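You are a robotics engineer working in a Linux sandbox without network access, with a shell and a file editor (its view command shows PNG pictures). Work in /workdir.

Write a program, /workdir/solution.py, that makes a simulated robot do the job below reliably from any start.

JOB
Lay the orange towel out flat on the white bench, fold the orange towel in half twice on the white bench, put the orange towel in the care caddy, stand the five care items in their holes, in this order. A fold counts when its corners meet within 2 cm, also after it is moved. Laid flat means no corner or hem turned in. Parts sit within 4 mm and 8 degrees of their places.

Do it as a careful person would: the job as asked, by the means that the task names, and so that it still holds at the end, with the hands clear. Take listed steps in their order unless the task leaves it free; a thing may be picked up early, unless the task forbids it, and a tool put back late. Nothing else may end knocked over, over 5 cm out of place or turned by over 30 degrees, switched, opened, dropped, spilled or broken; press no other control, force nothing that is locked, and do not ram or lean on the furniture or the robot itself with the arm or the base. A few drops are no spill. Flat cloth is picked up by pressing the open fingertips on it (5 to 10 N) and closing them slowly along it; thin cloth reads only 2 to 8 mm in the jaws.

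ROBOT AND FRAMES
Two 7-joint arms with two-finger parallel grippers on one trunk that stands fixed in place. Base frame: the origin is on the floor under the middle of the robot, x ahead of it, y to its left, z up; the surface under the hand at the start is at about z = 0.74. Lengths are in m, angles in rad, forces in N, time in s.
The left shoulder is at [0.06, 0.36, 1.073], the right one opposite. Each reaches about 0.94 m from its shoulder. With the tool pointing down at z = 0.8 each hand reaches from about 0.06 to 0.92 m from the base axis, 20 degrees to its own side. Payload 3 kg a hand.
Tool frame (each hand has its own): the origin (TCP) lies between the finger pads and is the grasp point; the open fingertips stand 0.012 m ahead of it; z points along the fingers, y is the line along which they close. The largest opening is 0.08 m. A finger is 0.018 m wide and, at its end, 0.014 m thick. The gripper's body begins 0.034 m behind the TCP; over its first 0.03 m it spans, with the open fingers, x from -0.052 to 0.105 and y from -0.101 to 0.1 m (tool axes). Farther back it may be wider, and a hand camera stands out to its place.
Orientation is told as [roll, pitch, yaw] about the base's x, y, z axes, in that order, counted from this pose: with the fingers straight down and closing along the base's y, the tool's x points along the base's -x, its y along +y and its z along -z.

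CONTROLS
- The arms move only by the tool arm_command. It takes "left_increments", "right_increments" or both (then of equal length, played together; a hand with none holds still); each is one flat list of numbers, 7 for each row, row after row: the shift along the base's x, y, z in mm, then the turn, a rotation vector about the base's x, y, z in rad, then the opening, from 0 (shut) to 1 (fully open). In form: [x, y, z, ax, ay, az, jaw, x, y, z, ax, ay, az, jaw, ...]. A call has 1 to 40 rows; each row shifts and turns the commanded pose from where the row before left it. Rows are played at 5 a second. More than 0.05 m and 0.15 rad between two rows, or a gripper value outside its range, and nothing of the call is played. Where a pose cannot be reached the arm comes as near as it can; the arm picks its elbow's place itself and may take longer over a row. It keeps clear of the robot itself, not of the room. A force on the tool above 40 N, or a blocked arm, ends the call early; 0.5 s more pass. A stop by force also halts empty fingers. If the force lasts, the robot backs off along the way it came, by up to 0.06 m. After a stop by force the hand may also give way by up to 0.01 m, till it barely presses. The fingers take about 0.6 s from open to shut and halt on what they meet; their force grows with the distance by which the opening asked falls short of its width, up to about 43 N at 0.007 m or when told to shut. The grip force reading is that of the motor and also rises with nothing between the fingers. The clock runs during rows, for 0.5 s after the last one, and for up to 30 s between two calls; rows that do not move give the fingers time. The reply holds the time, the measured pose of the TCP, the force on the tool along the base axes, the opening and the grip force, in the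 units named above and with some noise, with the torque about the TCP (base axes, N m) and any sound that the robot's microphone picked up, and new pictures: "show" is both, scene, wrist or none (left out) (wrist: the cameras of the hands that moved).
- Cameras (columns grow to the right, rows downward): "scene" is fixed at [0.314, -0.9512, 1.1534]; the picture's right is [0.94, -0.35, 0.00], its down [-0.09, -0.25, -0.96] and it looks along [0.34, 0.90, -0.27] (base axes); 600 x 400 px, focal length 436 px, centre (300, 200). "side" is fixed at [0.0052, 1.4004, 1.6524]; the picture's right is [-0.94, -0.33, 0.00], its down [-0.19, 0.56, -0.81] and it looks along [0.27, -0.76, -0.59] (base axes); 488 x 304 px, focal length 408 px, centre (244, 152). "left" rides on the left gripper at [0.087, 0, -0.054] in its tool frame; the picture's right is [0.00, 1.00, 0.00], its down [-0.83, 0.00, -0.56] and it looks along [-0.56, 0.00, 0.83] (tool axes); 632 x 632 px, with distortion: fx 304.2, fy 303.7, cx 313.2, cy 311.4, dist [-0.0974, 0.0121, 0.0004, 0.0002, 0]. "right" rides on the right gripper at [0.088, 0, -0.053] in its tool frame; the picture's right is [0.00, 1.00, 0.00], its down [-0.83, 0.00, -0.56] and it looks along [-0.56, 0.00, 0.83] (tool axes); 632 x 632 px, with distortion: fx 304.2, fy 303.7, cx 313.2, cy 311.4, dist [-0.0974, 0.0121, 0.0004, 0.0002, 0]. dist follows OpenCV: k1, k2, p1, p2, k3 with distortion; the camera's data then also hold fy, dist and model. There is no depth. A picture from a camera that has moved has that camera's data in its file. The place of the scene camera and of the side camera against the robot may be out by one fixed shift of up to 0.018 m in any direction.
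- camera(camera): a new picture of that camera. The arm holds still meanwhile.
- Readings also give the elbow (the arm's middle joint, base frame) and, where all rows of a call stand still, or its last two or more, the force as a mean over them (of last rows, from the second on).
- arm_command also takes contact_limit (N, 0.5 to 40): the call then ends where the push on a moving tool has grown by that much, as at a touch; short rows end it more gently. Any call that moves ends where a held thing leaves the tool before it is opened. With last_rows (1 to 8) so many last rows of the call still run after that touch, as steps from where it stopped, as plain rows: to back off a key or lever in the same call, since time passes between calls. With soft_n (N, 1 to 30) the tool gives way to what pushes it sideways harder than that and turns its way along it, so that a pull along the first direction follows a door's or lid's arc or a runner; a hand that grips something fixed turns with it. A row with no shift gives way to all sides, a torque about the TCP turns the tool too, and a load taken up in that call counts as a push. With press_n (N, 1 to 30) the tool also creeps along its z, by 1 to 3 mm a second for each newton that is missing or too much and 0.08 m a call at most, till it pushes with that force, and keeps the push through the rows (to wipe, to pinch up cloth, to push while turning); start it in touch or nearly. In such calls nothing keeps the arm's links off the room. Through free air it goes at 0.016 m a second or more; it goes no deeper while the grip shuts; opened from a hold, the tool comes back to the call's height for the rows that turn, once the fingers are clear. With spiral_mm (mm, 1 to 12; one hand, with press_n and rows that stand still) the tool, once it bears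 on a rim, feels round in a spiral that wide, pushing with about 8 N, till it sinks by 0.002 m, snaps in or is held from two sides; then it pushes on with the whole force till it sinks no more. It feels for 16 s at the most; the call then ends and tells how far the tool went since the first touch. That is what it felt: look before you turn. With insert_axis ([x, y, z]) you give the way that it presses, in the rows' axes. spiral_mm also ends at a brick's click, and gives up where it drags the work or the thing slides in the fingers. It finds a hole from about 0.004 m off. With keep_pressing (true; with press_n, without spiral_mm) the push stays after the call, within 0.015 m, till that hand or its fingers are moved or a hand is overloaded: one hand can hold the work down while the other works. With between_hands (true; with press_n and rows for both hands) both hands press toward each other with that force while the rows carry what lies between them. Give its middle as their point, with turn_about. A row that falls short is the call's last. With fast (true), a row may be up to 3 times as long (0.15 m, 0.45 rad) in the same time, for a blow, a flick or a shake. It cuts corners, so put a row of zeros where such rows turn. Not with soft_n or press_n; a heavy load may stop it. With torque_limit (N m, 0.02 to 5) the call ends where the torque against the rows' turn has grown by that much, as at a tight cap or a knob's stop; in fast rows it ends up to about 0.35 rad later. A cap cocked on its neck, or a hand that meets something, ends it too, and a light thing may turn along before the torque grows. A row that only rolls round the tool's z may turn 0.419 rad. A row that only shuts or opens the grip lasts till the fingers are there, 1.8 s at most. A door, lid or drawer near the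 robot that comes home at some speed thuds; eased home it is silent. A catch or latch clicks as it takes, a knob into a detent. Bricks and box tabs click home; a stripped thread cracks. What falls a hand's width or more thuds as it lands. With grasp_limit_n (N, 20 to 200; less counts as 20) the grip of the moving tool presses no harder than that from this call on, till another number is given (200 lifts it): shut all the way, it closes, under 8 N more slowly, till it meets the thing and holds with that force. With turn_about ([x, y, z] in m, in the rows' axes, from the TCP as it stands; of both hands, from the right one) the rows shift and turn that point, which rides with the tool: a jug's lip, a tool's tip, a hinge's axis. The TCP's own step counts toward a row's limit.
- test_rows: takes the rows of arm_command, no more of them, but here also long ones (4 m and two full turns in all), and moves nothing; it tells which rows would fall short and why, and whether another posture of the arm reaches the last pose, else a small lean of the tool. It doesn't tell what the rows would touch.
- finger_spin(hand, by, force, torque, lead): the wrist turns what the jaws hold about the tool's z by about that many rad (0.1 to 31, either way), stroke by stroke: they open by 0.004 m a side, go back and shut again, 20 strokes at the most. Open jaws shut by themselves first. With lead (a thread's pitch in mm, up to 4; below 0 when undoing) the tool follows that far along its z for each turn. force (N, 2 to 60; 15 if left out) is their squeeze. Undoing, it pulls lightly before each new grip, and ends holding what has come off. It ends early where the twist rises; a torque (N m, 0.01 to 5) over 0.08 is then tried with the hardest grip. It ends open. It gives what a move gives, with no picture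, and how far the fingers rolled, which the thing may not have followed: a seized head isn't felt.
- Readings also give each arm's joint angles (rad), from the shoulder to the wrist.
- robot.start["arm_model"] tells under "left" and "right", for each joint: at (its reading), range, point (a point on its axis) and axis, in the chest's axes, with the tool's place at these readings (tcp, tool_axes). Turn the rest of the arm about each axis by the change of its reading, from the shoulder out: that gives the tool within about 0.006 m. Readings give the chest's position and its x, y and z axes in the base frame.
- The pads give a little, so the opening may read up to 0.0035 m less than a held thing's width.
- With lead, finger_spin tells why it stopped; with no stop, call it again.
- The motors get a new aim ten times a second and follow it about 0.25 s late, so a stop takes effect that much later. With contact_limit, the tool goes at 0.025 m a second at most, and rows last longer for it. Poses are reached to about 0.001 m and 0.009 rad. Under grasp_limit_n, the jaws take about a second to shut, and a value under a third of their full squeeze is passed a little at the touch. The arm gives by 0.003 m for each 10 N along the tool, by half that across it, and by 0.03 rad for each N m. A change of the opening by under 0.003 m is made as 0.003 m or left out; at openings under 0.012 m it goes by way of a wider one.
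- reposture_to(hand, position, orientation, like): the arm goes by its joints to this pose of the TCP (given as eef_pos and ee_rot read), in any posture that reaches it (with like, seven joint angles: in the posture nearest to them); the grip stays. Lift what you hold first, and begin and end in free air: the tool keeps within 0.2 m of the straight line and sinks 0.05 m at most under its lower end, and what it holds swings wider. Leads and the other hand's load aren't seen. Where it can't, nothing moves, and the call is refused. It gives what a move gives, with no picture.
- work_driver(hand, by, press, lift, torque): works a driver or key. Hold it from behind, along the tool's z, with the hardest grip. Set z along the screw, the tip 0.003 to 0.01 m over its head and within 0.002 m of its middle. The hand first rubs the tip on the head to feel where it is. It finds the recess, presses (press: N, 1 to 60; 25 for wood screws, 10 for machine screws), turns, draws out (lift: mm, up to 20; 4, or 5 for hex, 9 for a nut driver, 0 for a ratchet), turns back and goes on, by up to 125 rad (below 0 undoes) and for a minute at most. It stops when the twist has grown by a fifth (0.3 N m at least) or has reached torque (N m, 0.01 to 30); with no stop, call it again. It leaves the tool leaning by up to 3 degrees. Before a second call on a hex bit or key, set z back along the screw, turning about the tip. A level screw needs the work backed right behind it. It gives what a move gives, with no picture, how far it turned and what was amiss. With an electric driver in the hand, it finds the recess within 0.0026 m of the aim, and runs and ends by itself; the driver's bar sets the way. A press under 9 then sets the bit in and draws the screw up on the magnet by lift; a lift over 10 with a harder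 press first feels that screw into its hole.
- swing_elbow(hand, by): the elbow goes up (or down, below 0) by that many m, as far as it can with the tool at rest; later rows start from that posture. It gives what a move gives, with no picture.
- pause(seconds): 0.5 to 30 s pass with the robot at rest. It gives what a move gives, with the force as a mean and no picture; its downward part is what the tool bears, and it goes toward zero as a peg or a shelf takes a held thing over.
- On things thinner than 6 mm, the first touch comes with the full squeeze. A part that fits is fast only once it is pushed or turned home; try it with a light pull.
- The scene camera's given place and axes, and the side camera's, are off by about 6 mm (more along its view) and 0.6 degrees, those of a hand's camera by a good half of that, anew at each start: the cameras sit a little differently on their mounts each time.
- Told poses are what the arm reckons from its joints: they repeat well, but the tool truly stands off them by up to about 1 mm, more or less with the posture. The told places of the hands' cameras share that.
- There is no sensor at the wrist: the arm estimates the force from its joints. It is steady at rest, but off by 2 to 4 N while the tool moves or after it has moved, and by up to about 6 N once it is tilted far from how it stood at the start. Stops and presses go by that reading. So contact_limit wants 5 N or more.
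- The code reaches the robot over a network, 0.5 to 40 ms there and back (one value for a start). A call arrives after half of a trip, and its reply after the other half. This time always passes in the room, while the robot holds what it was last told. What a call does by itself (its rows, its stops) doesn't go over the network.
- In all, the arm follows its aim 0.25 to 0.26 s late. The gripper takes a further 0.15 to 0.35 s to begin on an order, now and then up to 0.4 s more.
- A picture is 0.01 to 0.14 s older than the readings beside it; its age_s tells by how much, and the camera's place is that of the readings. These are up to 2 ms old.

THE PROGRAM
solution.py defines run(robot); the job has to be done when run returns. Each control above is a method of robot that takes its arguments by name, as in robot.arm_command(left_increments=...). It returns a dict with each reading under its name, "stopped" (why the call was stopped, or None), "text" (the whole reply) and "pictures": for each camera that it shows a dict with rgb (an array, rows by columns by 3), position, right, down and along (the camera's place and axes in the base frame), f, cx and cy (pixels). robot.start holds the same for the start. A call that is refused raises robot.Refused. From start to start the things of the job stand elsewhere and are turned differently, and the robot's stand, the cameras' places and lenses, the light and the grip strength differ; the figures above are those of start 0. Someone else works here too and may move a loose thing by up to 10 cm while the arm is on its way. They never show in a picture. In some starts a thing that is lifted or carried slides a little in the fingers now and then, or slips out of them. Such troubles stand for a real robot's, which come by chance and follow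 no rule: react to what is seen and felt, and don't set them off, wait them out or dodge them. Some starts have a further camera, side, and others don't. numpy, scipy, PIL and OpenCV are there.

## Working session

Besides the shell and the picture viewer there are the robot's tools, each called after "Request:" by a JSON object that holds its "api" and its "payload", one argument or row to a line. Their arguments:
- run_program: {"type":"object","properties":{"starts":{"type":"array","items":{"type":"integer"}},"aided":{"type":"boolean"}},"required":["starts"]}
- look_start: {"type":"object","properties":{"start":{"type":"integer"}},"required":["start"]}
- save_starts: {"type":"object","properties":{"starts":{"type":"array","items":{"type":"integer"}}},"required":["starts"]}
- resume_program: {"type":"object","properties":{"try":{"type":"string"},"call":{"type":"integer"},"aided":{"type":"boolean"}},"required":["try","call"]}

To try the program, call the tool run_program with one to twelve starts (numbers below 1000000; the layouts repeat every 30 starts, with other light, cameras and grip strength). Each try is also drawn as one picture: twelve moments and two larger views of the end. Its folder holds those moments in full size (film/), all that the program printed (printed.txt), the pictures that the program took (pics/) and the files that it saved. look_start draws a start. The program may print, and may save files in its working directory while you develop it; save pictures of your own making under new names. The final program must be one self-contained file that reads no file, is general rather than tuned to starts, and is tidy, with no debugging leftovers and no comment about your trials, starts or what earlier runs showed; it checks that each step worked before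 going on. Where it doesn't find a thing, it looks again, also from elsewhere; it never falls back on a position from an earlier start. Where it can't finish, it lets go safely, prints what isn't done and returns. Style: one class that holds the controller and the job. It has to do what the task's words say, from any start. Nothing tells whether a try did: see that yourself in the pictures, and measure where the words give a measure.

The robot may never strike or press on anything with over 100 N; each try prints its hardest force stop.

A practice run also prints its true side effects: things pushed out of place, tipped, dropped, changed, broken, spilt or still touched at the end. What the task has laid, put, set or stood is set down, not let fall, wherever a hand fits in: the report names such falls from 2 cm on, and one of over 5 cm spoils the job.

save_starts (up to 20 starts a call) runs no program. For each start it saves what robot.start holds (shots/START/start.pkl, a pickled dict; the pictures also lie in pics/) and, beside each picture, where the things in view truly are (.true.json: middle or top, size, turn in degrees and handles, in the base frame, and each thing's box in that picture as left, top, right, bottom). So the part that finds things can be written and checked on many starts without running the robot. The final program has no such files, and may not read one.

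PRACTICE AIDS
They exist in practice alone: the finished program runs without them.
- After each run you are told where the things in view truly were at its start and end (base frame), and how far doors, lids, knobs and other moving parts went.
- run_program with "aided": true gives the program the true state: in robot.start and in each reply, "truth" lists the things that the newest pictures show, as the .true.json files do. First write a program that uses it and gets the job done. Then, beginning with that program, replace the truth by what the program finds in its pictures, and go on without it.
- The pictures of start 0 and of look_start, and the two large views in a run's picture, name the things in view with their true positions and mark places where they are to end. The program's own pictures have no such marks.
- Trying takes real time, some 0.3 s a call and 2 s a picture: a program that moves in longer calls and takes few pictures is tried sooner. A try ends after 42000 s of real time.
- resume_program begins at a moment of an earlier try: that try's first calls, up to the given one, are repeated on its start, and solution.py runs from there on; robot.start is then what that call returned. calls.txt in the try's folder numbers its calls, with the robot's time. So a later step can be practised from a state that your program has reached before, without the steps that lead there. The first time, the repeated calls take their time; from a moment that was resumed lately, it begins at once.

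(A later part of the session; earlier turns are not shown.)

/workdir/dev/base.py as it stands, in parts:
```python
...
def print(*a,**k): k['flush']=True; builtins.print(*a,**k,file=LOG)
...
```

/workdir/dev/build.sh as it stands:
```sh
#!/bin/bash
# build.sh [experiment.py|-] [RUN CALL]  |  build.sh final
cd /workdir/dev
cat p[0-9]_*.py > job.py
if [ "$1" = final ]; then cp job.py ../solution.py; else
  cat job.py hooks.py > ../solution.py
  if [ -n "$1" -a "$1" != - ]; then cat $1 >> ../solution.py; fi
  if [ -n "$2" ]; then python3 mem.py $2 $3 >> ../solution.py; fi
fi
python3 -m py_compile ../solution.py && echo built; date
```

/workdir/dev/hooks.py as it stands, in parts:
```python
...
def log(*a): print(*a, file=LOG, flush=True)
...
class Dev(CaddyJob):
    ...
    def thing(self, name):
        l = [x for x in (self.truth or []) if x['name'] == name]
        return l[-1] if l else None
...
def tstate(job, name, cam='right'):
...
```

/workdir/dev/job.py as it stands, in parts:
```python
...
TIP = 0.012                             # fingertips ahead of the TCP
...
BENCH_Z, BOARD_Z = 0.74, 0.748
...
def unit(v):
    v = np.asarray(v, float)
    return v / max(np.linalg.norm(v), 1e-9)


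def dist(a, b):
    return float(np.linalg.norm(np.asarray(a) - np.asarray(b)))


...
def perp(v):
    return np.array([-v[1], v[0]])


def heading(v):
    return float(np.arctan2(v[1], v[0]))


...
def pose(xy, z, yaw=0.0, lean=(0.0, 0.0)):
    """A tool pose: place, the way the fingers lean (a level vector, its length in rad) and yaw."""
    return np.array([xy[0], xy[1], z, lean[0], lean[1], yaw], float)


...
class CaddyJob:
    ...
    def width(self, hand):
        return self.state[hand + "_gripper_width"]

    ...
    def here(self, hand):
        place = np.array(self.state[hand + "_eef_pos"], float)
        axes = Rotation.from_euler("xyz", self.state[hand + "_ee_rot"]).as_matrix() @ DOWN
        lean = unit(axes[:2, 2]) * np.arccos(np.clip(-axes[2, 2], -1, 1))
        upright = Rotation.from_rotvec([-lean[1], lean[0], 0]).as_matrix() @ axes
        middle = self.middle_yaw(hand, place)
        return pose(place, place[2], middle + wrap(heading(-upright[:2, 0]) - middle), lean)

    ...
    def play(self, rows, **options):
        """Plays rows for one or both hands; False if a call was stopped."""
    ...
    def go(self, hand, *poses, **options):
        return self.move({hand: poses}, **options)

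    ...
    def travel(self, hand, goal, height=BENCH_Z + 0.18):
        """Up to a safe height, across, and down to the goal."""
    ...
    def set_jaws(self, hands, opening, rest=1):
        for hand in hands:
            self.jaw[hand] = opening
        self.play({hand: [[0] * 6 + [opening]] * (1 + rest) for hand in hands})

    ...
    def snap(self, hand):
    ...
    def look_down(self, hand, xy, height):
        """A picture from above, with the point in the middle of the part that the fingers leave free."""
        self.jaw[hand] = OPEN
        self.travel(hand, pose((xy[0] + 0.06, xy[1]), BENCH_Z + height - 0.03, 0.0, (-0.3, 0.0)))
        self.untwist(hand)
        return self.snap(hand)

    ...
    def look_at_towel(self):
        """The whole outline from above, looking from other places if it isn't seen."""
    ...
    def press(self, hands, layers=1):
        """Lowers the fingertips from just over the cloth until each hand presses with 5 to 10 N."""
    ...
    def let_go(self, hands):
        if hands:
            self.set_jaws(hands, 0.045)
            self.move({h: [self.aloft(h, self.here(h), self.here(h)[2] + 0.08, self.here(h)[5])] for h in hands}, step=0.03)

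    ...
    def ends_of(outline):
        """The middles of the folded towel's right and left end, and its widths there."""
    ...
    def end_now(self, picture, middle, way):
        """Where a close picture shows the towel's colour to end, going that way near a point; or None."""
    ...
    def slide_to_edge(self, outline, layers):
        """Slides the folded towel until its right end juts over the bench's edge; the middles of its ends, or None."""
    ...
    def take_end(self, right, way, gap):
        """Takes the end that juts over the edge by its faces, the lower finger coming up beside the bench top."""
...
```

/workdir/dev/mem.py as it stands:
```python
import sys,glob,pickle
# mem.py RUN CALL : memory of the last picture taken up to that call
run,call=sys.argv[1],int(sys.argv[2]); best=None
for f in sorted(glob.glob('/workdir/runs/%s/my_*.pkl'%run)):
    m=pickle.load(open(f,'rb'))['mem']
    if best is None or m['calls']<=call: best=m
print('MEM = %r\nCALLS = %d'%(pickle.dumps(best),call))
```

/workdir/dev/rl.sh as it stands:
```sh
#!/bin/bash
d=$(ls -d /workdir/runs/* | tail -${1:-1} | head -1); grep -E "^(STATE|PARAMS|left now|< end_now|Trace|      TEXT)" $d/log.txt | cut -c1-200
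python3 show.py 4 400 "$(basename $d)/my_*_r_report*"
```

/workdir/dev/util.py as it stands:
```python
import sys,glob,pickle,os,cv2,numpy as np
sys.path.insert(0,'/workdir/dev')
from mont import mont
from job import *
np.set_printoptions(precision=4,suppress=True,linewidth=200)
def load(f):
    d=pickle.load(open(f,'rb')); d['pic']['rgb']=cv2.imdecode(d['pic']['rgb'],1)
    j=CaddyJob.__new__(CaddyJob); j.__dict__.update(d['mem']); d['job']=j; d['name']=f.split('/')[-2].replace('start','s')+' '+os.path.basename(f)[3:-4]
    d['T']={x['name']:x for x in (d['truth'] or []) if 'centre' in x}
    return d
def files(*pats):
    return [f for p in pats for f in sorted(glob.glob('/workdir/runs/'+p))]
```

```bash
cd /workdir/dev; cat show.py; grep -E "^(STATE|ENDS|< |Trace|      TEXT)" ../runs/056*/log.txt | cut -c1-190; python3 show.py 5 320 "056*/my_*"
```

```text
from util import *
# show.py cols w [o] patterns : raw pictures, or top-down with tips when 'o' is given
a=sys.argv[3:]; o=a[0]=='o'; ims=[];lab=[]
for f in files(*a[o:]):
    if f.endswith('.png'): ims.append(cv2.imread(f)); lab.append(f[-30:]); continue
    d=load(f); im=d['pic']['rgb']; j=d['job']
    if o and j.caddy:
        low=np.array([j.near_x-.02,j.right_y-.03]); im=j.top_down(d['pic'],low,low+[.62,.56],.742).copy()
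        px=lambda p:tuple(int(v) for v in ((np.array(p[:2])-low)*1000)[::-1])
        ol=j.outline(d['pic'])
        if ol is not None:
            for t in j.tips(ol):
                cv2.circle(im,px(t['point']),7,(0,255,0) if t['clean'] else (0,0,255),1)
        if 'orange towel' in d['T']:
            for c in d['T']['orange towel']['own_corners']: cv2.circle(im,px(c),2,(0,0,0),-1)
    ims.append(im[:,:,::-1].copy()); lab.append(d['name'])
mont(ims,'/workdir/v/a.png',int(sys.argv[1]),int(sys.argv[2]),lab); print(len(ims))
STATE flat L [-286   -2   -1]=286 R [-296   -9   -5]=296 in [  -8 -398    0]=398 out [   2 -391    4]=391 z [0 0 5 1] w 44.7 79.2 | [ 0.44  -0.026  0.432 -0.424  0.728 -0.415  0.726 -0.024]
< hem_middle ([ 0.583 -0.046], [ 0.005 -1.   ], None)
< hem_middle ([ 0.58  -0.401], [-0.024  1.   ], None)
STATE pinched L [-261   -4   -1]=261 R [-262   -5   -5]=262 in [  -4 -397    0]=397 out [  -3 -396    4]=396 z [0 0 5 1] w 2.3 2.6 | [ 0.452 -0.027  0.448 -0.424  0.71  -0.419  0.713 -0.023]
< spread True t=231 #114 real=502
STATE laid L [-6 -4 -2]=7 R [-7 -7 -7]=12 in [   1 -398    0]=398 out [   2 -395    5]=395 z [0 0 7 2] w 2.3 2.6 | [ 0.592 -0.044  0.593 -0.442  0.6   -0.435  0.598 -0.04 ]
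< fold_lengthwise True t=235 #118 real=509
STATE fold1 L [-5 -4 -2]=7 R [-7 -6 -7]=12 in [   0 -397    0]=397 out [   2 -395    5]=395 z [0 0 7 2] w 80.0 79.5 | [ 0.593 -0.044  0.593 -0.441  0.6   -0.435  0.598 -0.04 ]
ENDS (array([ 0.53 , -0.435]), array([ 0.527, -0.041]), [np.float64(0.1471778704281273), np.float64(0.14875477909446277)])
< end_now [ 0.53  -0.435]
< end_now [ 0.53  -0.476]
< slide_to_edge ([ 0.53  -0.476], [ 0.531 -0.08 ]) t=262 #135 real=546
< take_end True t=272 #140 real=561
< end_now [ 0.531 -0.085]
< fold_across True t=283 #146 real=597
STATE fold2 L [-5 -4 -1]=6 R [61 47  2]=77 in [-2  3  4]=5 out [-68 -48   1]=83 z [0 4 2 1] w 80.0 80.0 | [ 0.596 -0.084  0.594 -0.081  0.533 -0.128  0.601 -0.08 ]
ENDS (array([ 0.529, -0.274]), array([ 0.53 , -0.074]), [np.float64(0.15004007295483934), np.float64(0.14804136995545492)])
< find_caddy True
< end_now [ 0.529 -0.276]
< end_now [ 0.531 -0.479]
< slide_to_edge ([ 0.531 -0.479], [ 0.532 -0.279]) t=315 #164 real=653
< take_end True t=324 #169 real=665
< stow True t=342 #174 real=739
STATE stowed L [-5  1  2]=5 R [37 69 -2]=78 in [-4  6 -2]=7 out [-46 -62   2]=77 z [6 4 6 4] w 80.0 80.0 | [0.564 0.17  0.56  0.176 0.523 0.107 0.569 0.169]
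18
```

View /workdir/v/a.png

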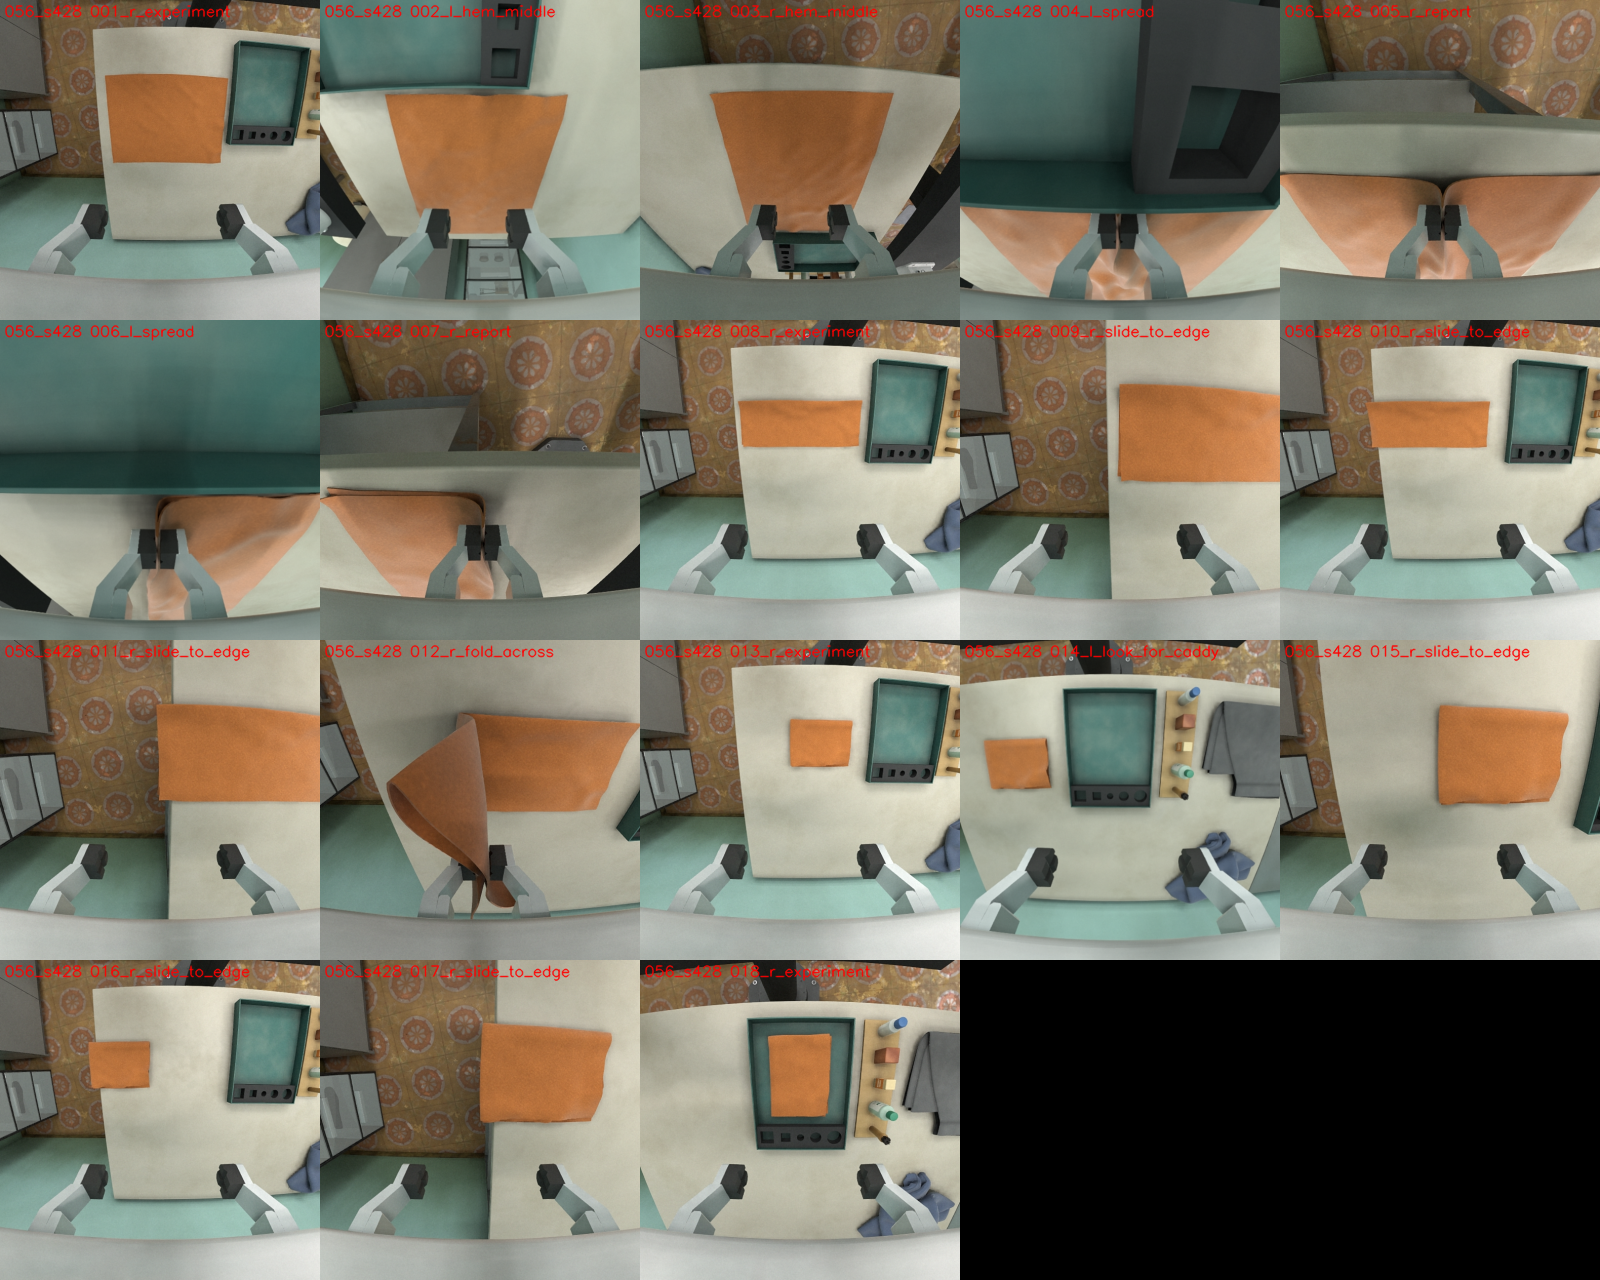

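```bash
cd /workdir/dev; cat e24.py | head -40; grep -nE "fold_lengthwise|STATE fold1|PIC 8 " ../runs/056*/log.txt | cut -c1-80
```

```text
def experiment(job):
    self = job
    o = job.look_at_towel(); tstate(job, 'fold1', None)
    (right, left) = self.slide_to_edge(o, 2); way = unit(left - right)
    edge, yaw, lean = right + (self.right_y - right[1]) / way[1] * way, heading(-perp(way)), 1.1 * way
    def at(out, z): return pose(edge - out * way, BENCH_Z + z, yaw, lean)
    def report(name):
        self.snap('right'); T = np.array(self.thing('orange towel')['own_corners'])[self.T0]
        log('STATE', name, (1000 * (T[1:3] - np.r_[edge, .74])).round().astype(int).tolist(), 'tcp', (1000 * (self.here('right')[:3] - np.r_[edge, .74])).round(), self.width('right'))
    self.jaw['right'] = OPEN
    self.travel('right', at(0.06, 0.1)); self.go('right', at(0.055, -0.003), step=0.03); report('out')
    self.go('right', at(0.001, -0.003), step=0.01); report('in')
    shift = 1000 * (at(0.018, 0.008) - self.here('right'))[:3] / 6
    gaps = np.linspace(OPEN, 0.014, 7)[1:]
    for part in (gaps[:4], gaps[4:]):
        self.play({'right': [[*shift, 0, 0, 0, gap] for gap in part]}); report('rise')
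    self.set_jaws(['right'], 0.0); report('shut')
    a = self.here('right')
    self.go('right', pose(a[:2] + 0.005 * way, BENCH_Z + 0.04, yaw, 1.1 * way), step=0.01); report('up')
4:> fold_lengthwise <(1365, 2)> 
33:< fold_lengthwise True t=235 #118 real=509
37:   PIC 8 #122 right experiment ([[0.598, -0.04, 0.743], [0.593, -0.044, 0.741
38:STATE fold1 L [-5 -4 -2]=7 R [-7 -6 -7]=12 in [   0 -397    0]=397 out [   2 
```

```bash
cd /workdir/dev; for r in 047 048 049 050 051 052 053 054; do echo $r $(grep -cE "pinch|press" ../runs/${r}*/log.txt) $(grep -E "^STATE" ../runs/${r}*/log.txt | awk '{print $2}' | tr '\n' ' '); done; cat e25.py | head -30
```

```text
047 0 fold1 lifted carried fold2
048 0 fold1 flipped ears carried ears fold2 ears brushed
049 0 fold1 top ears carried ears fold2 ears brushed
050 0 fold1 out in rise rise shut up
051 0 fold1 carried fold2 hanging laid relaid
052 0 fold1 shut half hanging laid relaid
053 0 fold1 top ears flipped ears low ears carried ears fold2 ears
054 0 fold1 in ears touch rise ears top ears flipped ears low ears carried ears fold2 ears
def report(self, name, show=False):
    self.snap('right'); tstate(self, name, None); T = np.array(self.thing('orange towel')['own_corners'])[self.T0]
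    if show: print(name, 'worst %.0f' % (1000 * max(dist(a, b) for a, b in combinations(T, 2))), (1000 * (T - T[3])).round().astype(int).tolist()[:3])
    return T
def ridge(self, o, GAP=0.05):
    right, left, _ = self.ends_of(o); way = unit(left - right)
    right = self.end_now(self.look_down('right', right, 0.2), right, way)
    left = self.end_now(self.look_down('right', left, 0.2), left, way)
    mid, yaw = (left + right) / 2, heading(-perp(way))
    self.jaw['right'] = GAP
    self.travel('right', pose(mid, BENCH_Z + 0.07, yaw), BENCH_Z + 0.1)
    self.go('right', pose(mid, BENCH_Z + TIP + 0.014, yaw), step=0.02, rest=1)
    self.press(['right'], 2)
    self.play({'right': [[0] * 6 + [gap] for gap in np.linspace(GAP, 0.01, 6)[1:]]})
    self.set_jaws(['right'], 0.0); report(self, 'shut')
    def P(xy, z, lean=0.0): return pose(xy, BENCH_Z + z, yaw, lean * way)
    self.go('right', P(mid, 0.1), step=0.02, rest=1); report(self, 'half')
    edge = mid + (self.right_y - mid[1]) / way[1] * way - 0.018 * way
    self.go('right', P(mid, 0.25), P(edge + 0.26 * way, 0.25), step=0.02, rest=3)
    report(self, 'hanging', True)
    self.go('right', P(edge + 0.26 * way, 0.205), step=0.02, rest=3)
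    self.go('right', *[P(edge + s * way, z, lean) for s, z, lean in ((0.15, 0.18, 0.1), (0.07, 0.12, 0.4), (0.02, 0.06, 0.8), (0.005, 0.03, 1.1), (0, 0.008, 1.1))], step=0.015, rest=1)
    report(self, 'laid', True)
    self.set_jaws(['right'], 0.05)
    self.go('right', P(edge - 0.05 * way, 0.008, 1.1), P(edge - 0.05 * way, 0.15, 1.1), step=0.03)
    self.look_down('right', edge + 0.15 * way, 0.25); report(self, 'relaid', True)
def experiment(job):
    o = job.look_at_towel(); tstate(job, 'fold1', None)
    ridge(job, o)
```

```bash
cd /workdir/dev; grep -E "^STATE|#1[67][0-9] t" ../runs/052*/log.txt | sed 's/ Q \[.*//' | cut -c1-200 | head -24; python3 show.py 4 400 "052*/my_*report*"
```

```text
STATE fold1 L [ -7 -10   3]=13 R [-9  1 -2]=9 in [  12 -382    4]=382 out [  14 -393    9]=393 z [3 7 9 0] w 14.2 79.7 | [ 0.666 -0.135  0.678 -0.517  0.687 -0.518  0.673 -0.125]
      #160 t=336.1 r[ 0.605 -0.325  0.766  0.     0.     0.042] F[1.4, 0.5, 0.2] w0.0499 g0 
      #161 t=338.2 r[ 0.606 -0.325  0.755  0.     0.     0.042] F[-0.1, -0.8, 1.4] w0.0499 g0 
      #162 t=339.5 r[ 0.606 -0.325  0.754  0.     0.     0.042] F[0.5, -1.0, 3.5] w0.0499 g0 
      #163 t=340.8 r[ 0.606 -0.325  0.754  0.002  0.     0.042] F[-0.4, -1.2, 6.1] w0.0499 g0 
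      #164 t=343.7 r[ 0.606 -0.325  0.754  0.002  0.002  0.037] F[-0.2, 0.2, 4.3] w0.0095 g3 
      #165 t=345.4 r[ 0.606 -0.325  0.755  0.005  0.004  0.036] F[1.0, 0.3, 5.7] w0.0022 g26 
STATE shut L [ -7 -16   3]=18 R [-9  2 -2]=9 in [  20 -338    4]=339 out [  22 -356    9]=357 z [3 7 9 0] w 14.2 2.2 | [ 0.66  -0.161  0.68  -0.499  0.689 -0.501  0.667 -0.145]
      #167 t=347.2 r[ 0.605 -0.326  0.837 -0.002 -0.007  0.038] F[0.8, -0.4, -1.2] w0.0022 g27 
STATE half L [  0 -45   3]=45 R [  4  30 -10]=32 in [  24 -274    3]=275 out [  20 -349   16]=350 z [ 3  6 16  0] w 14.2 2.2 | [ 0.662 -0.191  0.686 -0.465  0.682 -0.495  0.662 -0.146]
      #169 t=350.1 r[ 0.604 -0.314  0.99  -0.     0.002  0.046] F[-0.1, 0.8, -0.3] w0.0022 g27 
STATE hanging L [28  1 50]=57 R [50 61 52]=94 in [ 41 -14   3]=43 out [ 19 -74   1]=76 z [50 53  1  0] w 14.2 2.2 | [ 0.607 -0.29   0.648 -0.304  0.598 -0.365  0.579 -0.291]
      #171 t=351.9 r[ 0.604 -0.314  0.945 -0.     0.002  0.037] F[1.8, 1.2, -0.2] w0.0022 g26 
      #172 t=357.9 r[ 0.615 -0.574  0.748 -0.043  1.097  0.037] F[2.0, -0.8, 0.5] w0.0022 g27 
STATE laid L [ 64 -66   4]=92 R [ 70   7 -12]=71 in [ 39 -11  -4]=41 out [ 33 -84  12]=91 z [ 4  0 12  0] w 14.2 2.2 | [ 0.615 -0.381  0.654 -0.392  0.584 -0.399  0.551 -0.315]
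      #174 t=359.6 r[ 0.615 -0.574  0.748 -0.044  1.095  0.038] F[2.0, -0.9, -0.3] w0.0500 g0 
      #175 t=361.6 r[ 0.617 -0.624  0.889 -0.045  1.1    0.035] F[2.5, -1.4, -1.5] w0.0500 g0 
      #176 t=364.9 r[ 0.669 -0.424  0.959 -0.304  0.004  0.004] F[2.4, 1.4, -0.2] w0.0799 g0 
STATE relaid L [ 63 -65   2]=91 R [ 70   7 -12]=71 in [ 39 -12  -2]=41 out [ 32 -84  12]=91 z [ 2  0 12  0] w 14.2 79.9 | [ 0.615 -0.379  0.654 -0.391  0.584 -0.398  0.552 -0.314]
5
```

View /workdir/v/a.png

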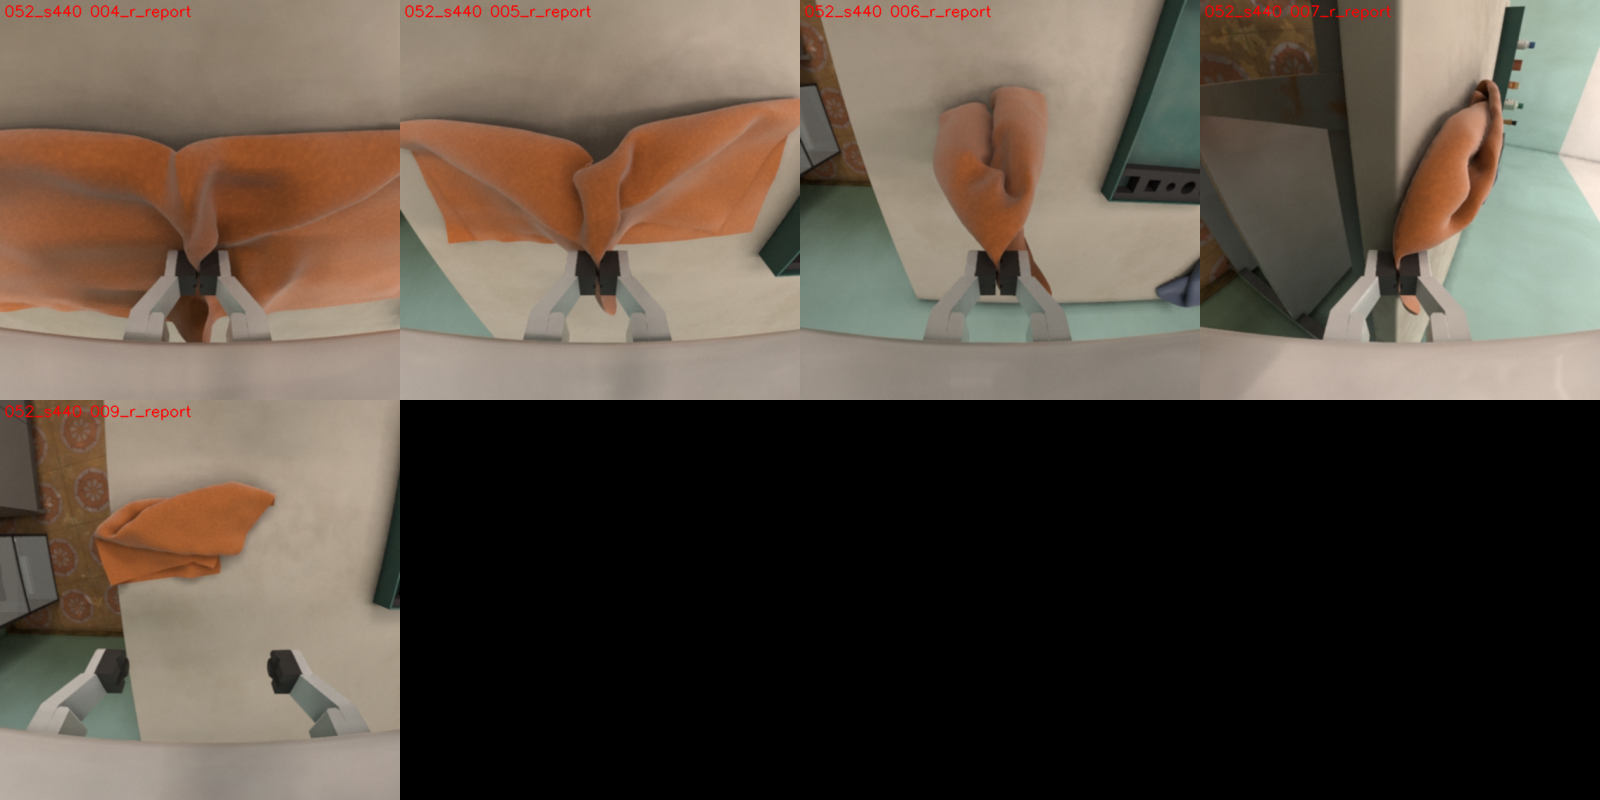

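```bash
cd /workdir/dev; cat > e27.py <<'E'
def report(self, name, show=False):
    self.snap('right'); tstate(self, name, None); T = np.array(self.thing('orange towel')['own_corners'])[self.T0]
    if show: print(name, 'worst %.0f' % (1000 * max(dist(a, b) for a, b in combinations(T, 2))), (1000 * (T - T[3])).round().astype(int).tolist()[:3])
    return T
def ridge(self, o, GAP=0.08, OFF=0.0):
    right, left, _ = self.ends_of(o); way = unit(left - right)
    right = self.end_now(self.look_down('right', right, 0.2), right, -way)
    left = self.end_now(self.look_down('right', left, 0.2), left, way)
    mid, yaw = (left + right) / 2 - OFF * perp(way), heading(-perp(way))
    self.jaw['right'] = GAP
    self.travel('right', pose(mid, BENCH_Z + 0.07, yaw), BENCH_Z + 0.1)
    self.go('right', pose(mid, BENCH_Z + TIP + 0.014, yaw), step=0.02, rest=1)
    self.press(['right'], 2)
    self.play({'right': [[0, 0, -.1, 0, 0, 0, gap] for gap in np.linspace(GAP, 0.012, 9)[1:]]}); report(self, 'nearly')
    self.set_jaws(['right'], 0.0); report(self, 'shut')
    def P(xy, z, lean=0.0): return pose(xy, BENCH_Z + z, yaw, lean * way)
    self.go('right', P(mid, 0.1), step=0.02, rest=1); report(self, 'half')
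    end = mid - 0.14 * way
    self.go('right', P(mid, 0.23), P(end + 0.24 * way, 0.23), step=0.02, rest=3)
    report(self, 'hanging', True)
    self.go('right', P(end + 0.24 * way, 0.19), step=0.02, rest=3)
    self.go('right', *[P(end + s * way, z) for s, z in ((0.18, 0.165), (0.1, 0.11), (0.025, 0.05), (0, 0.03))], step=0.015, rest=1)
    report(self, 'laid', True)
    self.let_go(['right'])
    self.look_down('right', end + 0.08 * way, 0.25); report(self, 'relaid', True)
def experiment(job):
    o = job.look_at_towel(); tstate(job, 'fold1', None)
    ridge(job, o)
E
./build.sh e27.py 056_start428 122
```

```text
built
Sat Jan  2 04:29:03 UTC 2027
```

Request:
{"api": "resume_program", "payload": {
  "try": "056_start428",
  "call": 122,
  "aided": true
}}

```text
start 428: the program ran to its end; ended at 284 s after 26 calls; force stops 0; side effects: none; picture: runs/057_start428/film.png
truly, at the start (base frame, m): orange towel middle [0.543, -0.207, 0.761], its own corners [[0.625, -0.29, 0.753], [0.555, -0.27, 0.743], [0.586, -0.169, 0.758], [0.526, -0.26, 0.741]], 21% lying open; white bench top [0.69, 0.129, 0.74], turned 90.0 degrees; care caddy top [0.465, 0.104, 0.744], turned 90.0 degrees; green solution bottle middle [0.542, 0.299, 0.794], turned -90.0 degrees; mini whitener bottle middle [0.356, 0.299, 0.788], turned -90.0 degrees; round dauber brush middle [0.602, 0.299, 0.79], turned -90.0 degrees; suede eraser middle [0.478, 0.299, 0.779], turned -90.0 degrees; cedar block middle [0.416, 0.299, 0.775], turned -90.0 degrees; stock board middle [0.48, 0.299, 0.744], turned -90.0 degrees; care caddy middle [0.495, 0.104, 0.758], turned -90.0 degrees
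truly, at the end (base frame, m): orange towel middle [0.53, -0.308, 0.746], its own corners [[0.602, -0.211, 0.742], [0.589, -0.199, 0.743], [0.582, -0.202, 0.741], [0.604, -0.235, 0.741]], 28% lying open; white bench top [0.69, 0.129, 0.74], turned 90.0 degrees; care caddy top [0.465, 0.104, 0.744], turned 90.0 degrees; green solution bottle middle [0.542, 0.299, 0.794], turned -90.0 degrees; mini whitener bottle middle [0.356, 0.299, 0.788], turned -90.0 degrees; round dauber brush middle [0.602, 0.299, 0.79], turned -90.0 degrees; suede eraser middle [0.478, 0.299, 0.779], turned -90.0 degrees; cedar block middle [0.416, 0.299, 0.775], turned -90.0 degrees; stock board middle [0.48, 0.299, 0.744], turned -90.0 degrees; folded grey shorts middle [0.486, 0.529, 0.764], turned -89.0 degrees; care caddy middle [0.495, 0.104, 0.758], turned -90.0 degrees; folded black shorts middle [0.478, 0.526, 0.748], turned -91.0 degrees
hanging worst 29 [[-8, -6, -16], [-12, -16, -19], [0, -27, 3]]
laid worst 40 [[-12, 11, 1], [-19, 9, -1], [3, -24, -1]]
relaid worst 40 [[-13, 12, 1], [-20, 9, -1], [2, -24, -1]]
```

```bash
cd /workdir/dev; ./rl.sh
```

```text
STATE fold1 L [-5 -4 -2]=7 R [-7 -6 -7]=12 in [   0 -397    0]=397 out [   2 -395    5]=395 z [0 0 7 2] w 80.0 79.5 | [ 0.593 -0.044  0.593 -0.441  0.6   -0.435  0.598 -0.04 ]
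< end_now [ 0.53  -0.435]
< end_now [ 0.528 -0.043]
STATE nearly L [-6  2 -1]=6 R [ -8 -14  -7]=18 in [   1 -346   -1]=346 out [   3 -330    5]=330 z [1 0 7 2] w 80.0 11.6 | [ 0.592 -0.07   0.593 -0.416  0.601 -0.402  0.598 -0.072]
STATE shut L [-6  4 -2]=7 R [ -9 -17  -7]=20 in [   1 -347   -1]=347 out [   4 -326    4]=326 z [1 0 7 3] w 80.0 3.5 | [ 0.591 -0.069  0.592 -0.416  0.601 -0.399  0.597 -0.073]
STATE half L [-7  7 -1]=10 R [ -8 -18  -7]=21 in [  -1 -262   -1]=262 out [   0 -237    5]=237 z [1 0 7 2] w 80.0 3.5 | [ 0.597 -0.111  0.596 -0.373  0.604 -0.355  0.604 -0.118]
STATE hanging L [ -8  -6 -16]=19 R [-12  11 -22]=27 in [ -4 -10  -3]=11 out [  0 -27   3]=27 z [31 28 50 47] w 80.0 3.5 | [ 0.587 -0.119  0.583 -0.129  0.595 -0.14   0.595 -0.113]
STATE laid L [-12  11   1]=16 R [-22  33   0]=40 in [-7 -2 -2]=8 out [  3 -24  -1]=24 z [2 0 0 1] w 80.0 3.5 | [ 0.589 -0.2    0.582 -0.202  0.604 -0.235  0.601 -0.211]
STATE relaid L [-13  12   1]=18 R [-22  33   0]=40 in [-7 -3 -2]=8 out [  2 -24  -1]=24 z [2 0 0 1] w 80.0 80.0 | [ 0.589 -0.199  0.582 -0.202  0.604 -0.235  0.602 -0.211]
6
```

View /workdir/v/a.png

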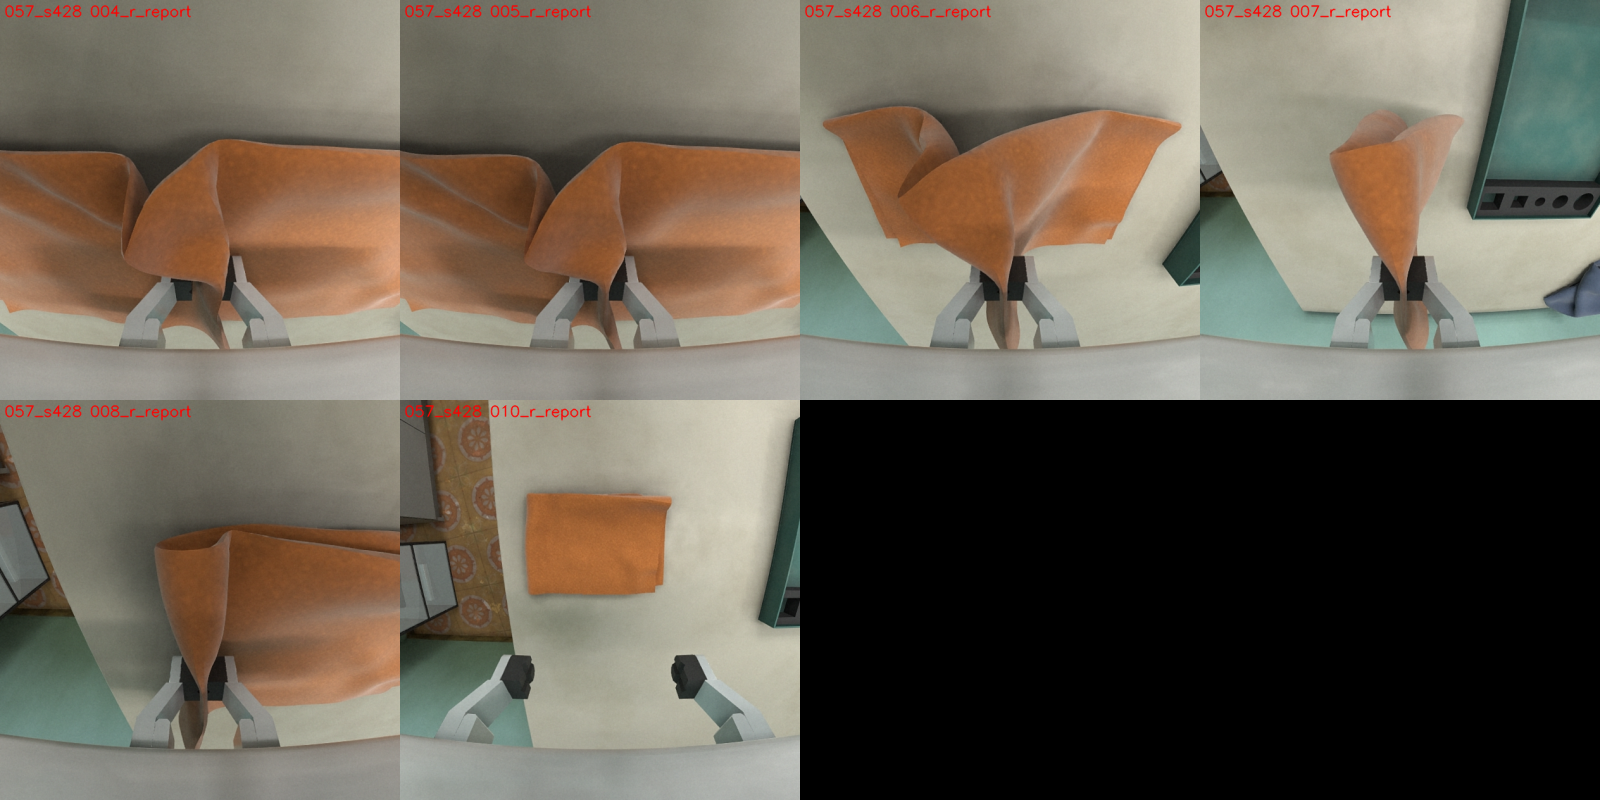

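```bash
cd /workdir/dev; cat > e28.py <<'E'
def report(self, name, show=False):
    self.snap('right'); T = np.array(self.thing('orange towel')['own_corners'])[self.T0]
    log('STATE %-8s ears' % name, (1000 * (T[1:3] - self.here('right')[:3])).round().astype(int).tolist(), 'tcp', (1000 * (self.here('right')[:3] - T[3])).round().astype(int), 'w %.1f' % (1000 * self.width('right')))
    if show: print(name, 'worst %.0f' % (1000 * max(dist(a, b) for a, b in combinations(T, 2))), (1000 * (T - T[3])).round().astype(int).tolist()[:3])
    return T
def fold2(self, o, path, OFF=0.0):
    ends = self.slide_to_edge(o, 2)
    (right, left), way = ends, unit(ends[1] - ends[0])
    right, left = right - OFF * perp(way), left - OFF * perp(way)
    if not self.take_end(right, way, 0.044): return False
    start = self.here("right"); flap = (start[:2] - right) @ way + 0.017
    def carry(origin, *marks):
        for shift, z, lean in marks:
            self.go("right", pose(origin + shift * way, BENCH_Z + z, start[5], lean * way), step=0.018, rest=1); report(self, 'p')
    carry(start[:2], (0.025, 0.06, 0.6), (0.08, 0.105, 0.2), (0.18, 0.15, 0.0))
    left = self.end_now(self.snap("right"), left, way)
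    carry(left - flap * way, *path)
    self.let_go(['right']); report(self, 'fold2', True)
def experiment(job):
    o = job.look_at_towel(); tstate(job, 'fold1', None)
    fold2(job, o, ((-0.07, 0.13, 0), (-0.02, 0.10, 0), (0.0, 0.075, 0), (0.0, 0.05, 0), (0, 0.024, 0)))
E
./build.sh e28.py 056_start428 122
```

```text
built
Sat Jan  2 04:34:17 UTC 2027
```

Request:
{"api": "resume_program", "payload": {
  "try": "056_start428",
  "call": 122,
  "aided": true
}}

```text
start 428: the program ran to its end; ended at 287 s after 39 calls; force stops 0; side effects: none; picture: runs/058_start428/film.png
truly, at the start (base frame, m): orange towel middle [0.543, -0.207, 0.761], its own corners [[0.625, -0.29, 0.753], [0.555, -0.27, 0.743], [0.586, -0.169, 0.758], [0.526, -0.26, 0.741]], 21% lying open; white bench top [0.69, 0.129, 0.74], turned 90.0 degrees; care caddy top [0.465, 0.104, 0.744], turned 90.0 degrees; green solution bottle middle [0.542, 0.299, 0.794], turned -90.0 degrees; mini whitener bottle middle [0.356, 0.299, 0.788], turned -90.0 degrees; round dauber brush middle [0.602, 0.299, 0.79], turned -90.0 degrees; suede eraser middle [0.478, 0.299, 0.779], turned -90.0 degrees; cedar block middle [0.416, 0.299, 0.775], turned -90.0 degrees; stock board middle [0.48, 0.299, 0.744], turned -90.0 degrees; care caddy middle [0.495, 0.104, 0.758], turned -90.0 degrees
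truly, at the end (base frame, m): orange towel middle [0.53, -0.166, 0.745], its own corners [[0.603, -0.081, 0.743], [0.597, -0.085, 0.741], [0.588, -0.159, 0.748], [0.595, -0.054, 0.741]], 27% lying open; white bench top [0.69, 0.129, 0.74], turned 90.0 degrees; care caddy top [0.465, 0.104, 0.744], turned 90.0 degrees; green solution bottle middle [0.542, 0.299, 0.794], turned -90.0 degrees; mini whitener bottle middle [0.356, 0.299, 0.788], turned -90.0 degrees; round dauber brush middle [0.602, 0.299, 0.79], turned -90.0 degrees; suede eraser middle [0.478, 0.299, 0.779], turned -90.0 degrees; cedar block middle [0.416, 0.299, 0.775], turned -90.0 degrees; care caddy middle [0.495, 0.104, 0.758], turned -90.0 degrees; stock board middle [0.48, 0.299, 0.744], turned -90.0 degrees; folded grey shorts middle [0.486, 0.529, 0.764], turned -89.0 degrees; folded black shorts middle [0.478, 0.526, 0.748], turned -91.0 degrees
fold2 worst 105 [[-6, -4, -2], [-15, -78, 5], [-8, 27, -2]]
```

```bash
cd /workdir/dev; ./rl.sh; python3 show.py 5 320 "058*/my_*report*"
```

```text
STATE fold1 L [-5 -4 -2]=7 R [-7 -6 -7]=12 in [   0 -397    0]=397 out [   2 -395    5]=395 z [0 0 7 2] w 80.0 79.5 | [ 0.593 -0.044  0.593 -0.441  0.6   -0.435  0.598 -0.04 ]
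< end_now [ 0.53  -0.435]
< end_now [ 0.53  -0.476]
STATE p        ears [[52, -30, -6], [64, -24, -8]] tcp [ -71 -359   57] w 9.9
STATE p        ears [[51, -30, 10], [64, -25, 6]] tcp [ -71 -303  102] w 9.6
STATE p        ears [[58, -11, 18], [69, -4, 10]] tcp [ -70 -203  147] w 9.6
< end_now [ 0.531 -0.085]
STATE p        ears [[58, -9, 18], [70, 1, 9]] tcp [-72 -97 127] w 9.6
STATE p        ears [[58, -8, 18], [69, 5, 9]] tcp [-71 -47  97] w 9.6
STATE p        ears [[58, -7, 19], [70, 8, 8]] tcp [-72 -27  72] w 9.6
STATE p        ears [[59, -2, 18], [65, 23, 5]] tcp [-71 -27  47] w 9.6
STATE p        ears [[53, -14, 28], [59, 22, 12]] tcp [-72 -29  21] w 9.9
STATE fold2    ears [[57, -48, -96], [64, 57, -103]] tcp [-72 -30 101] w 44.7
9
9
```

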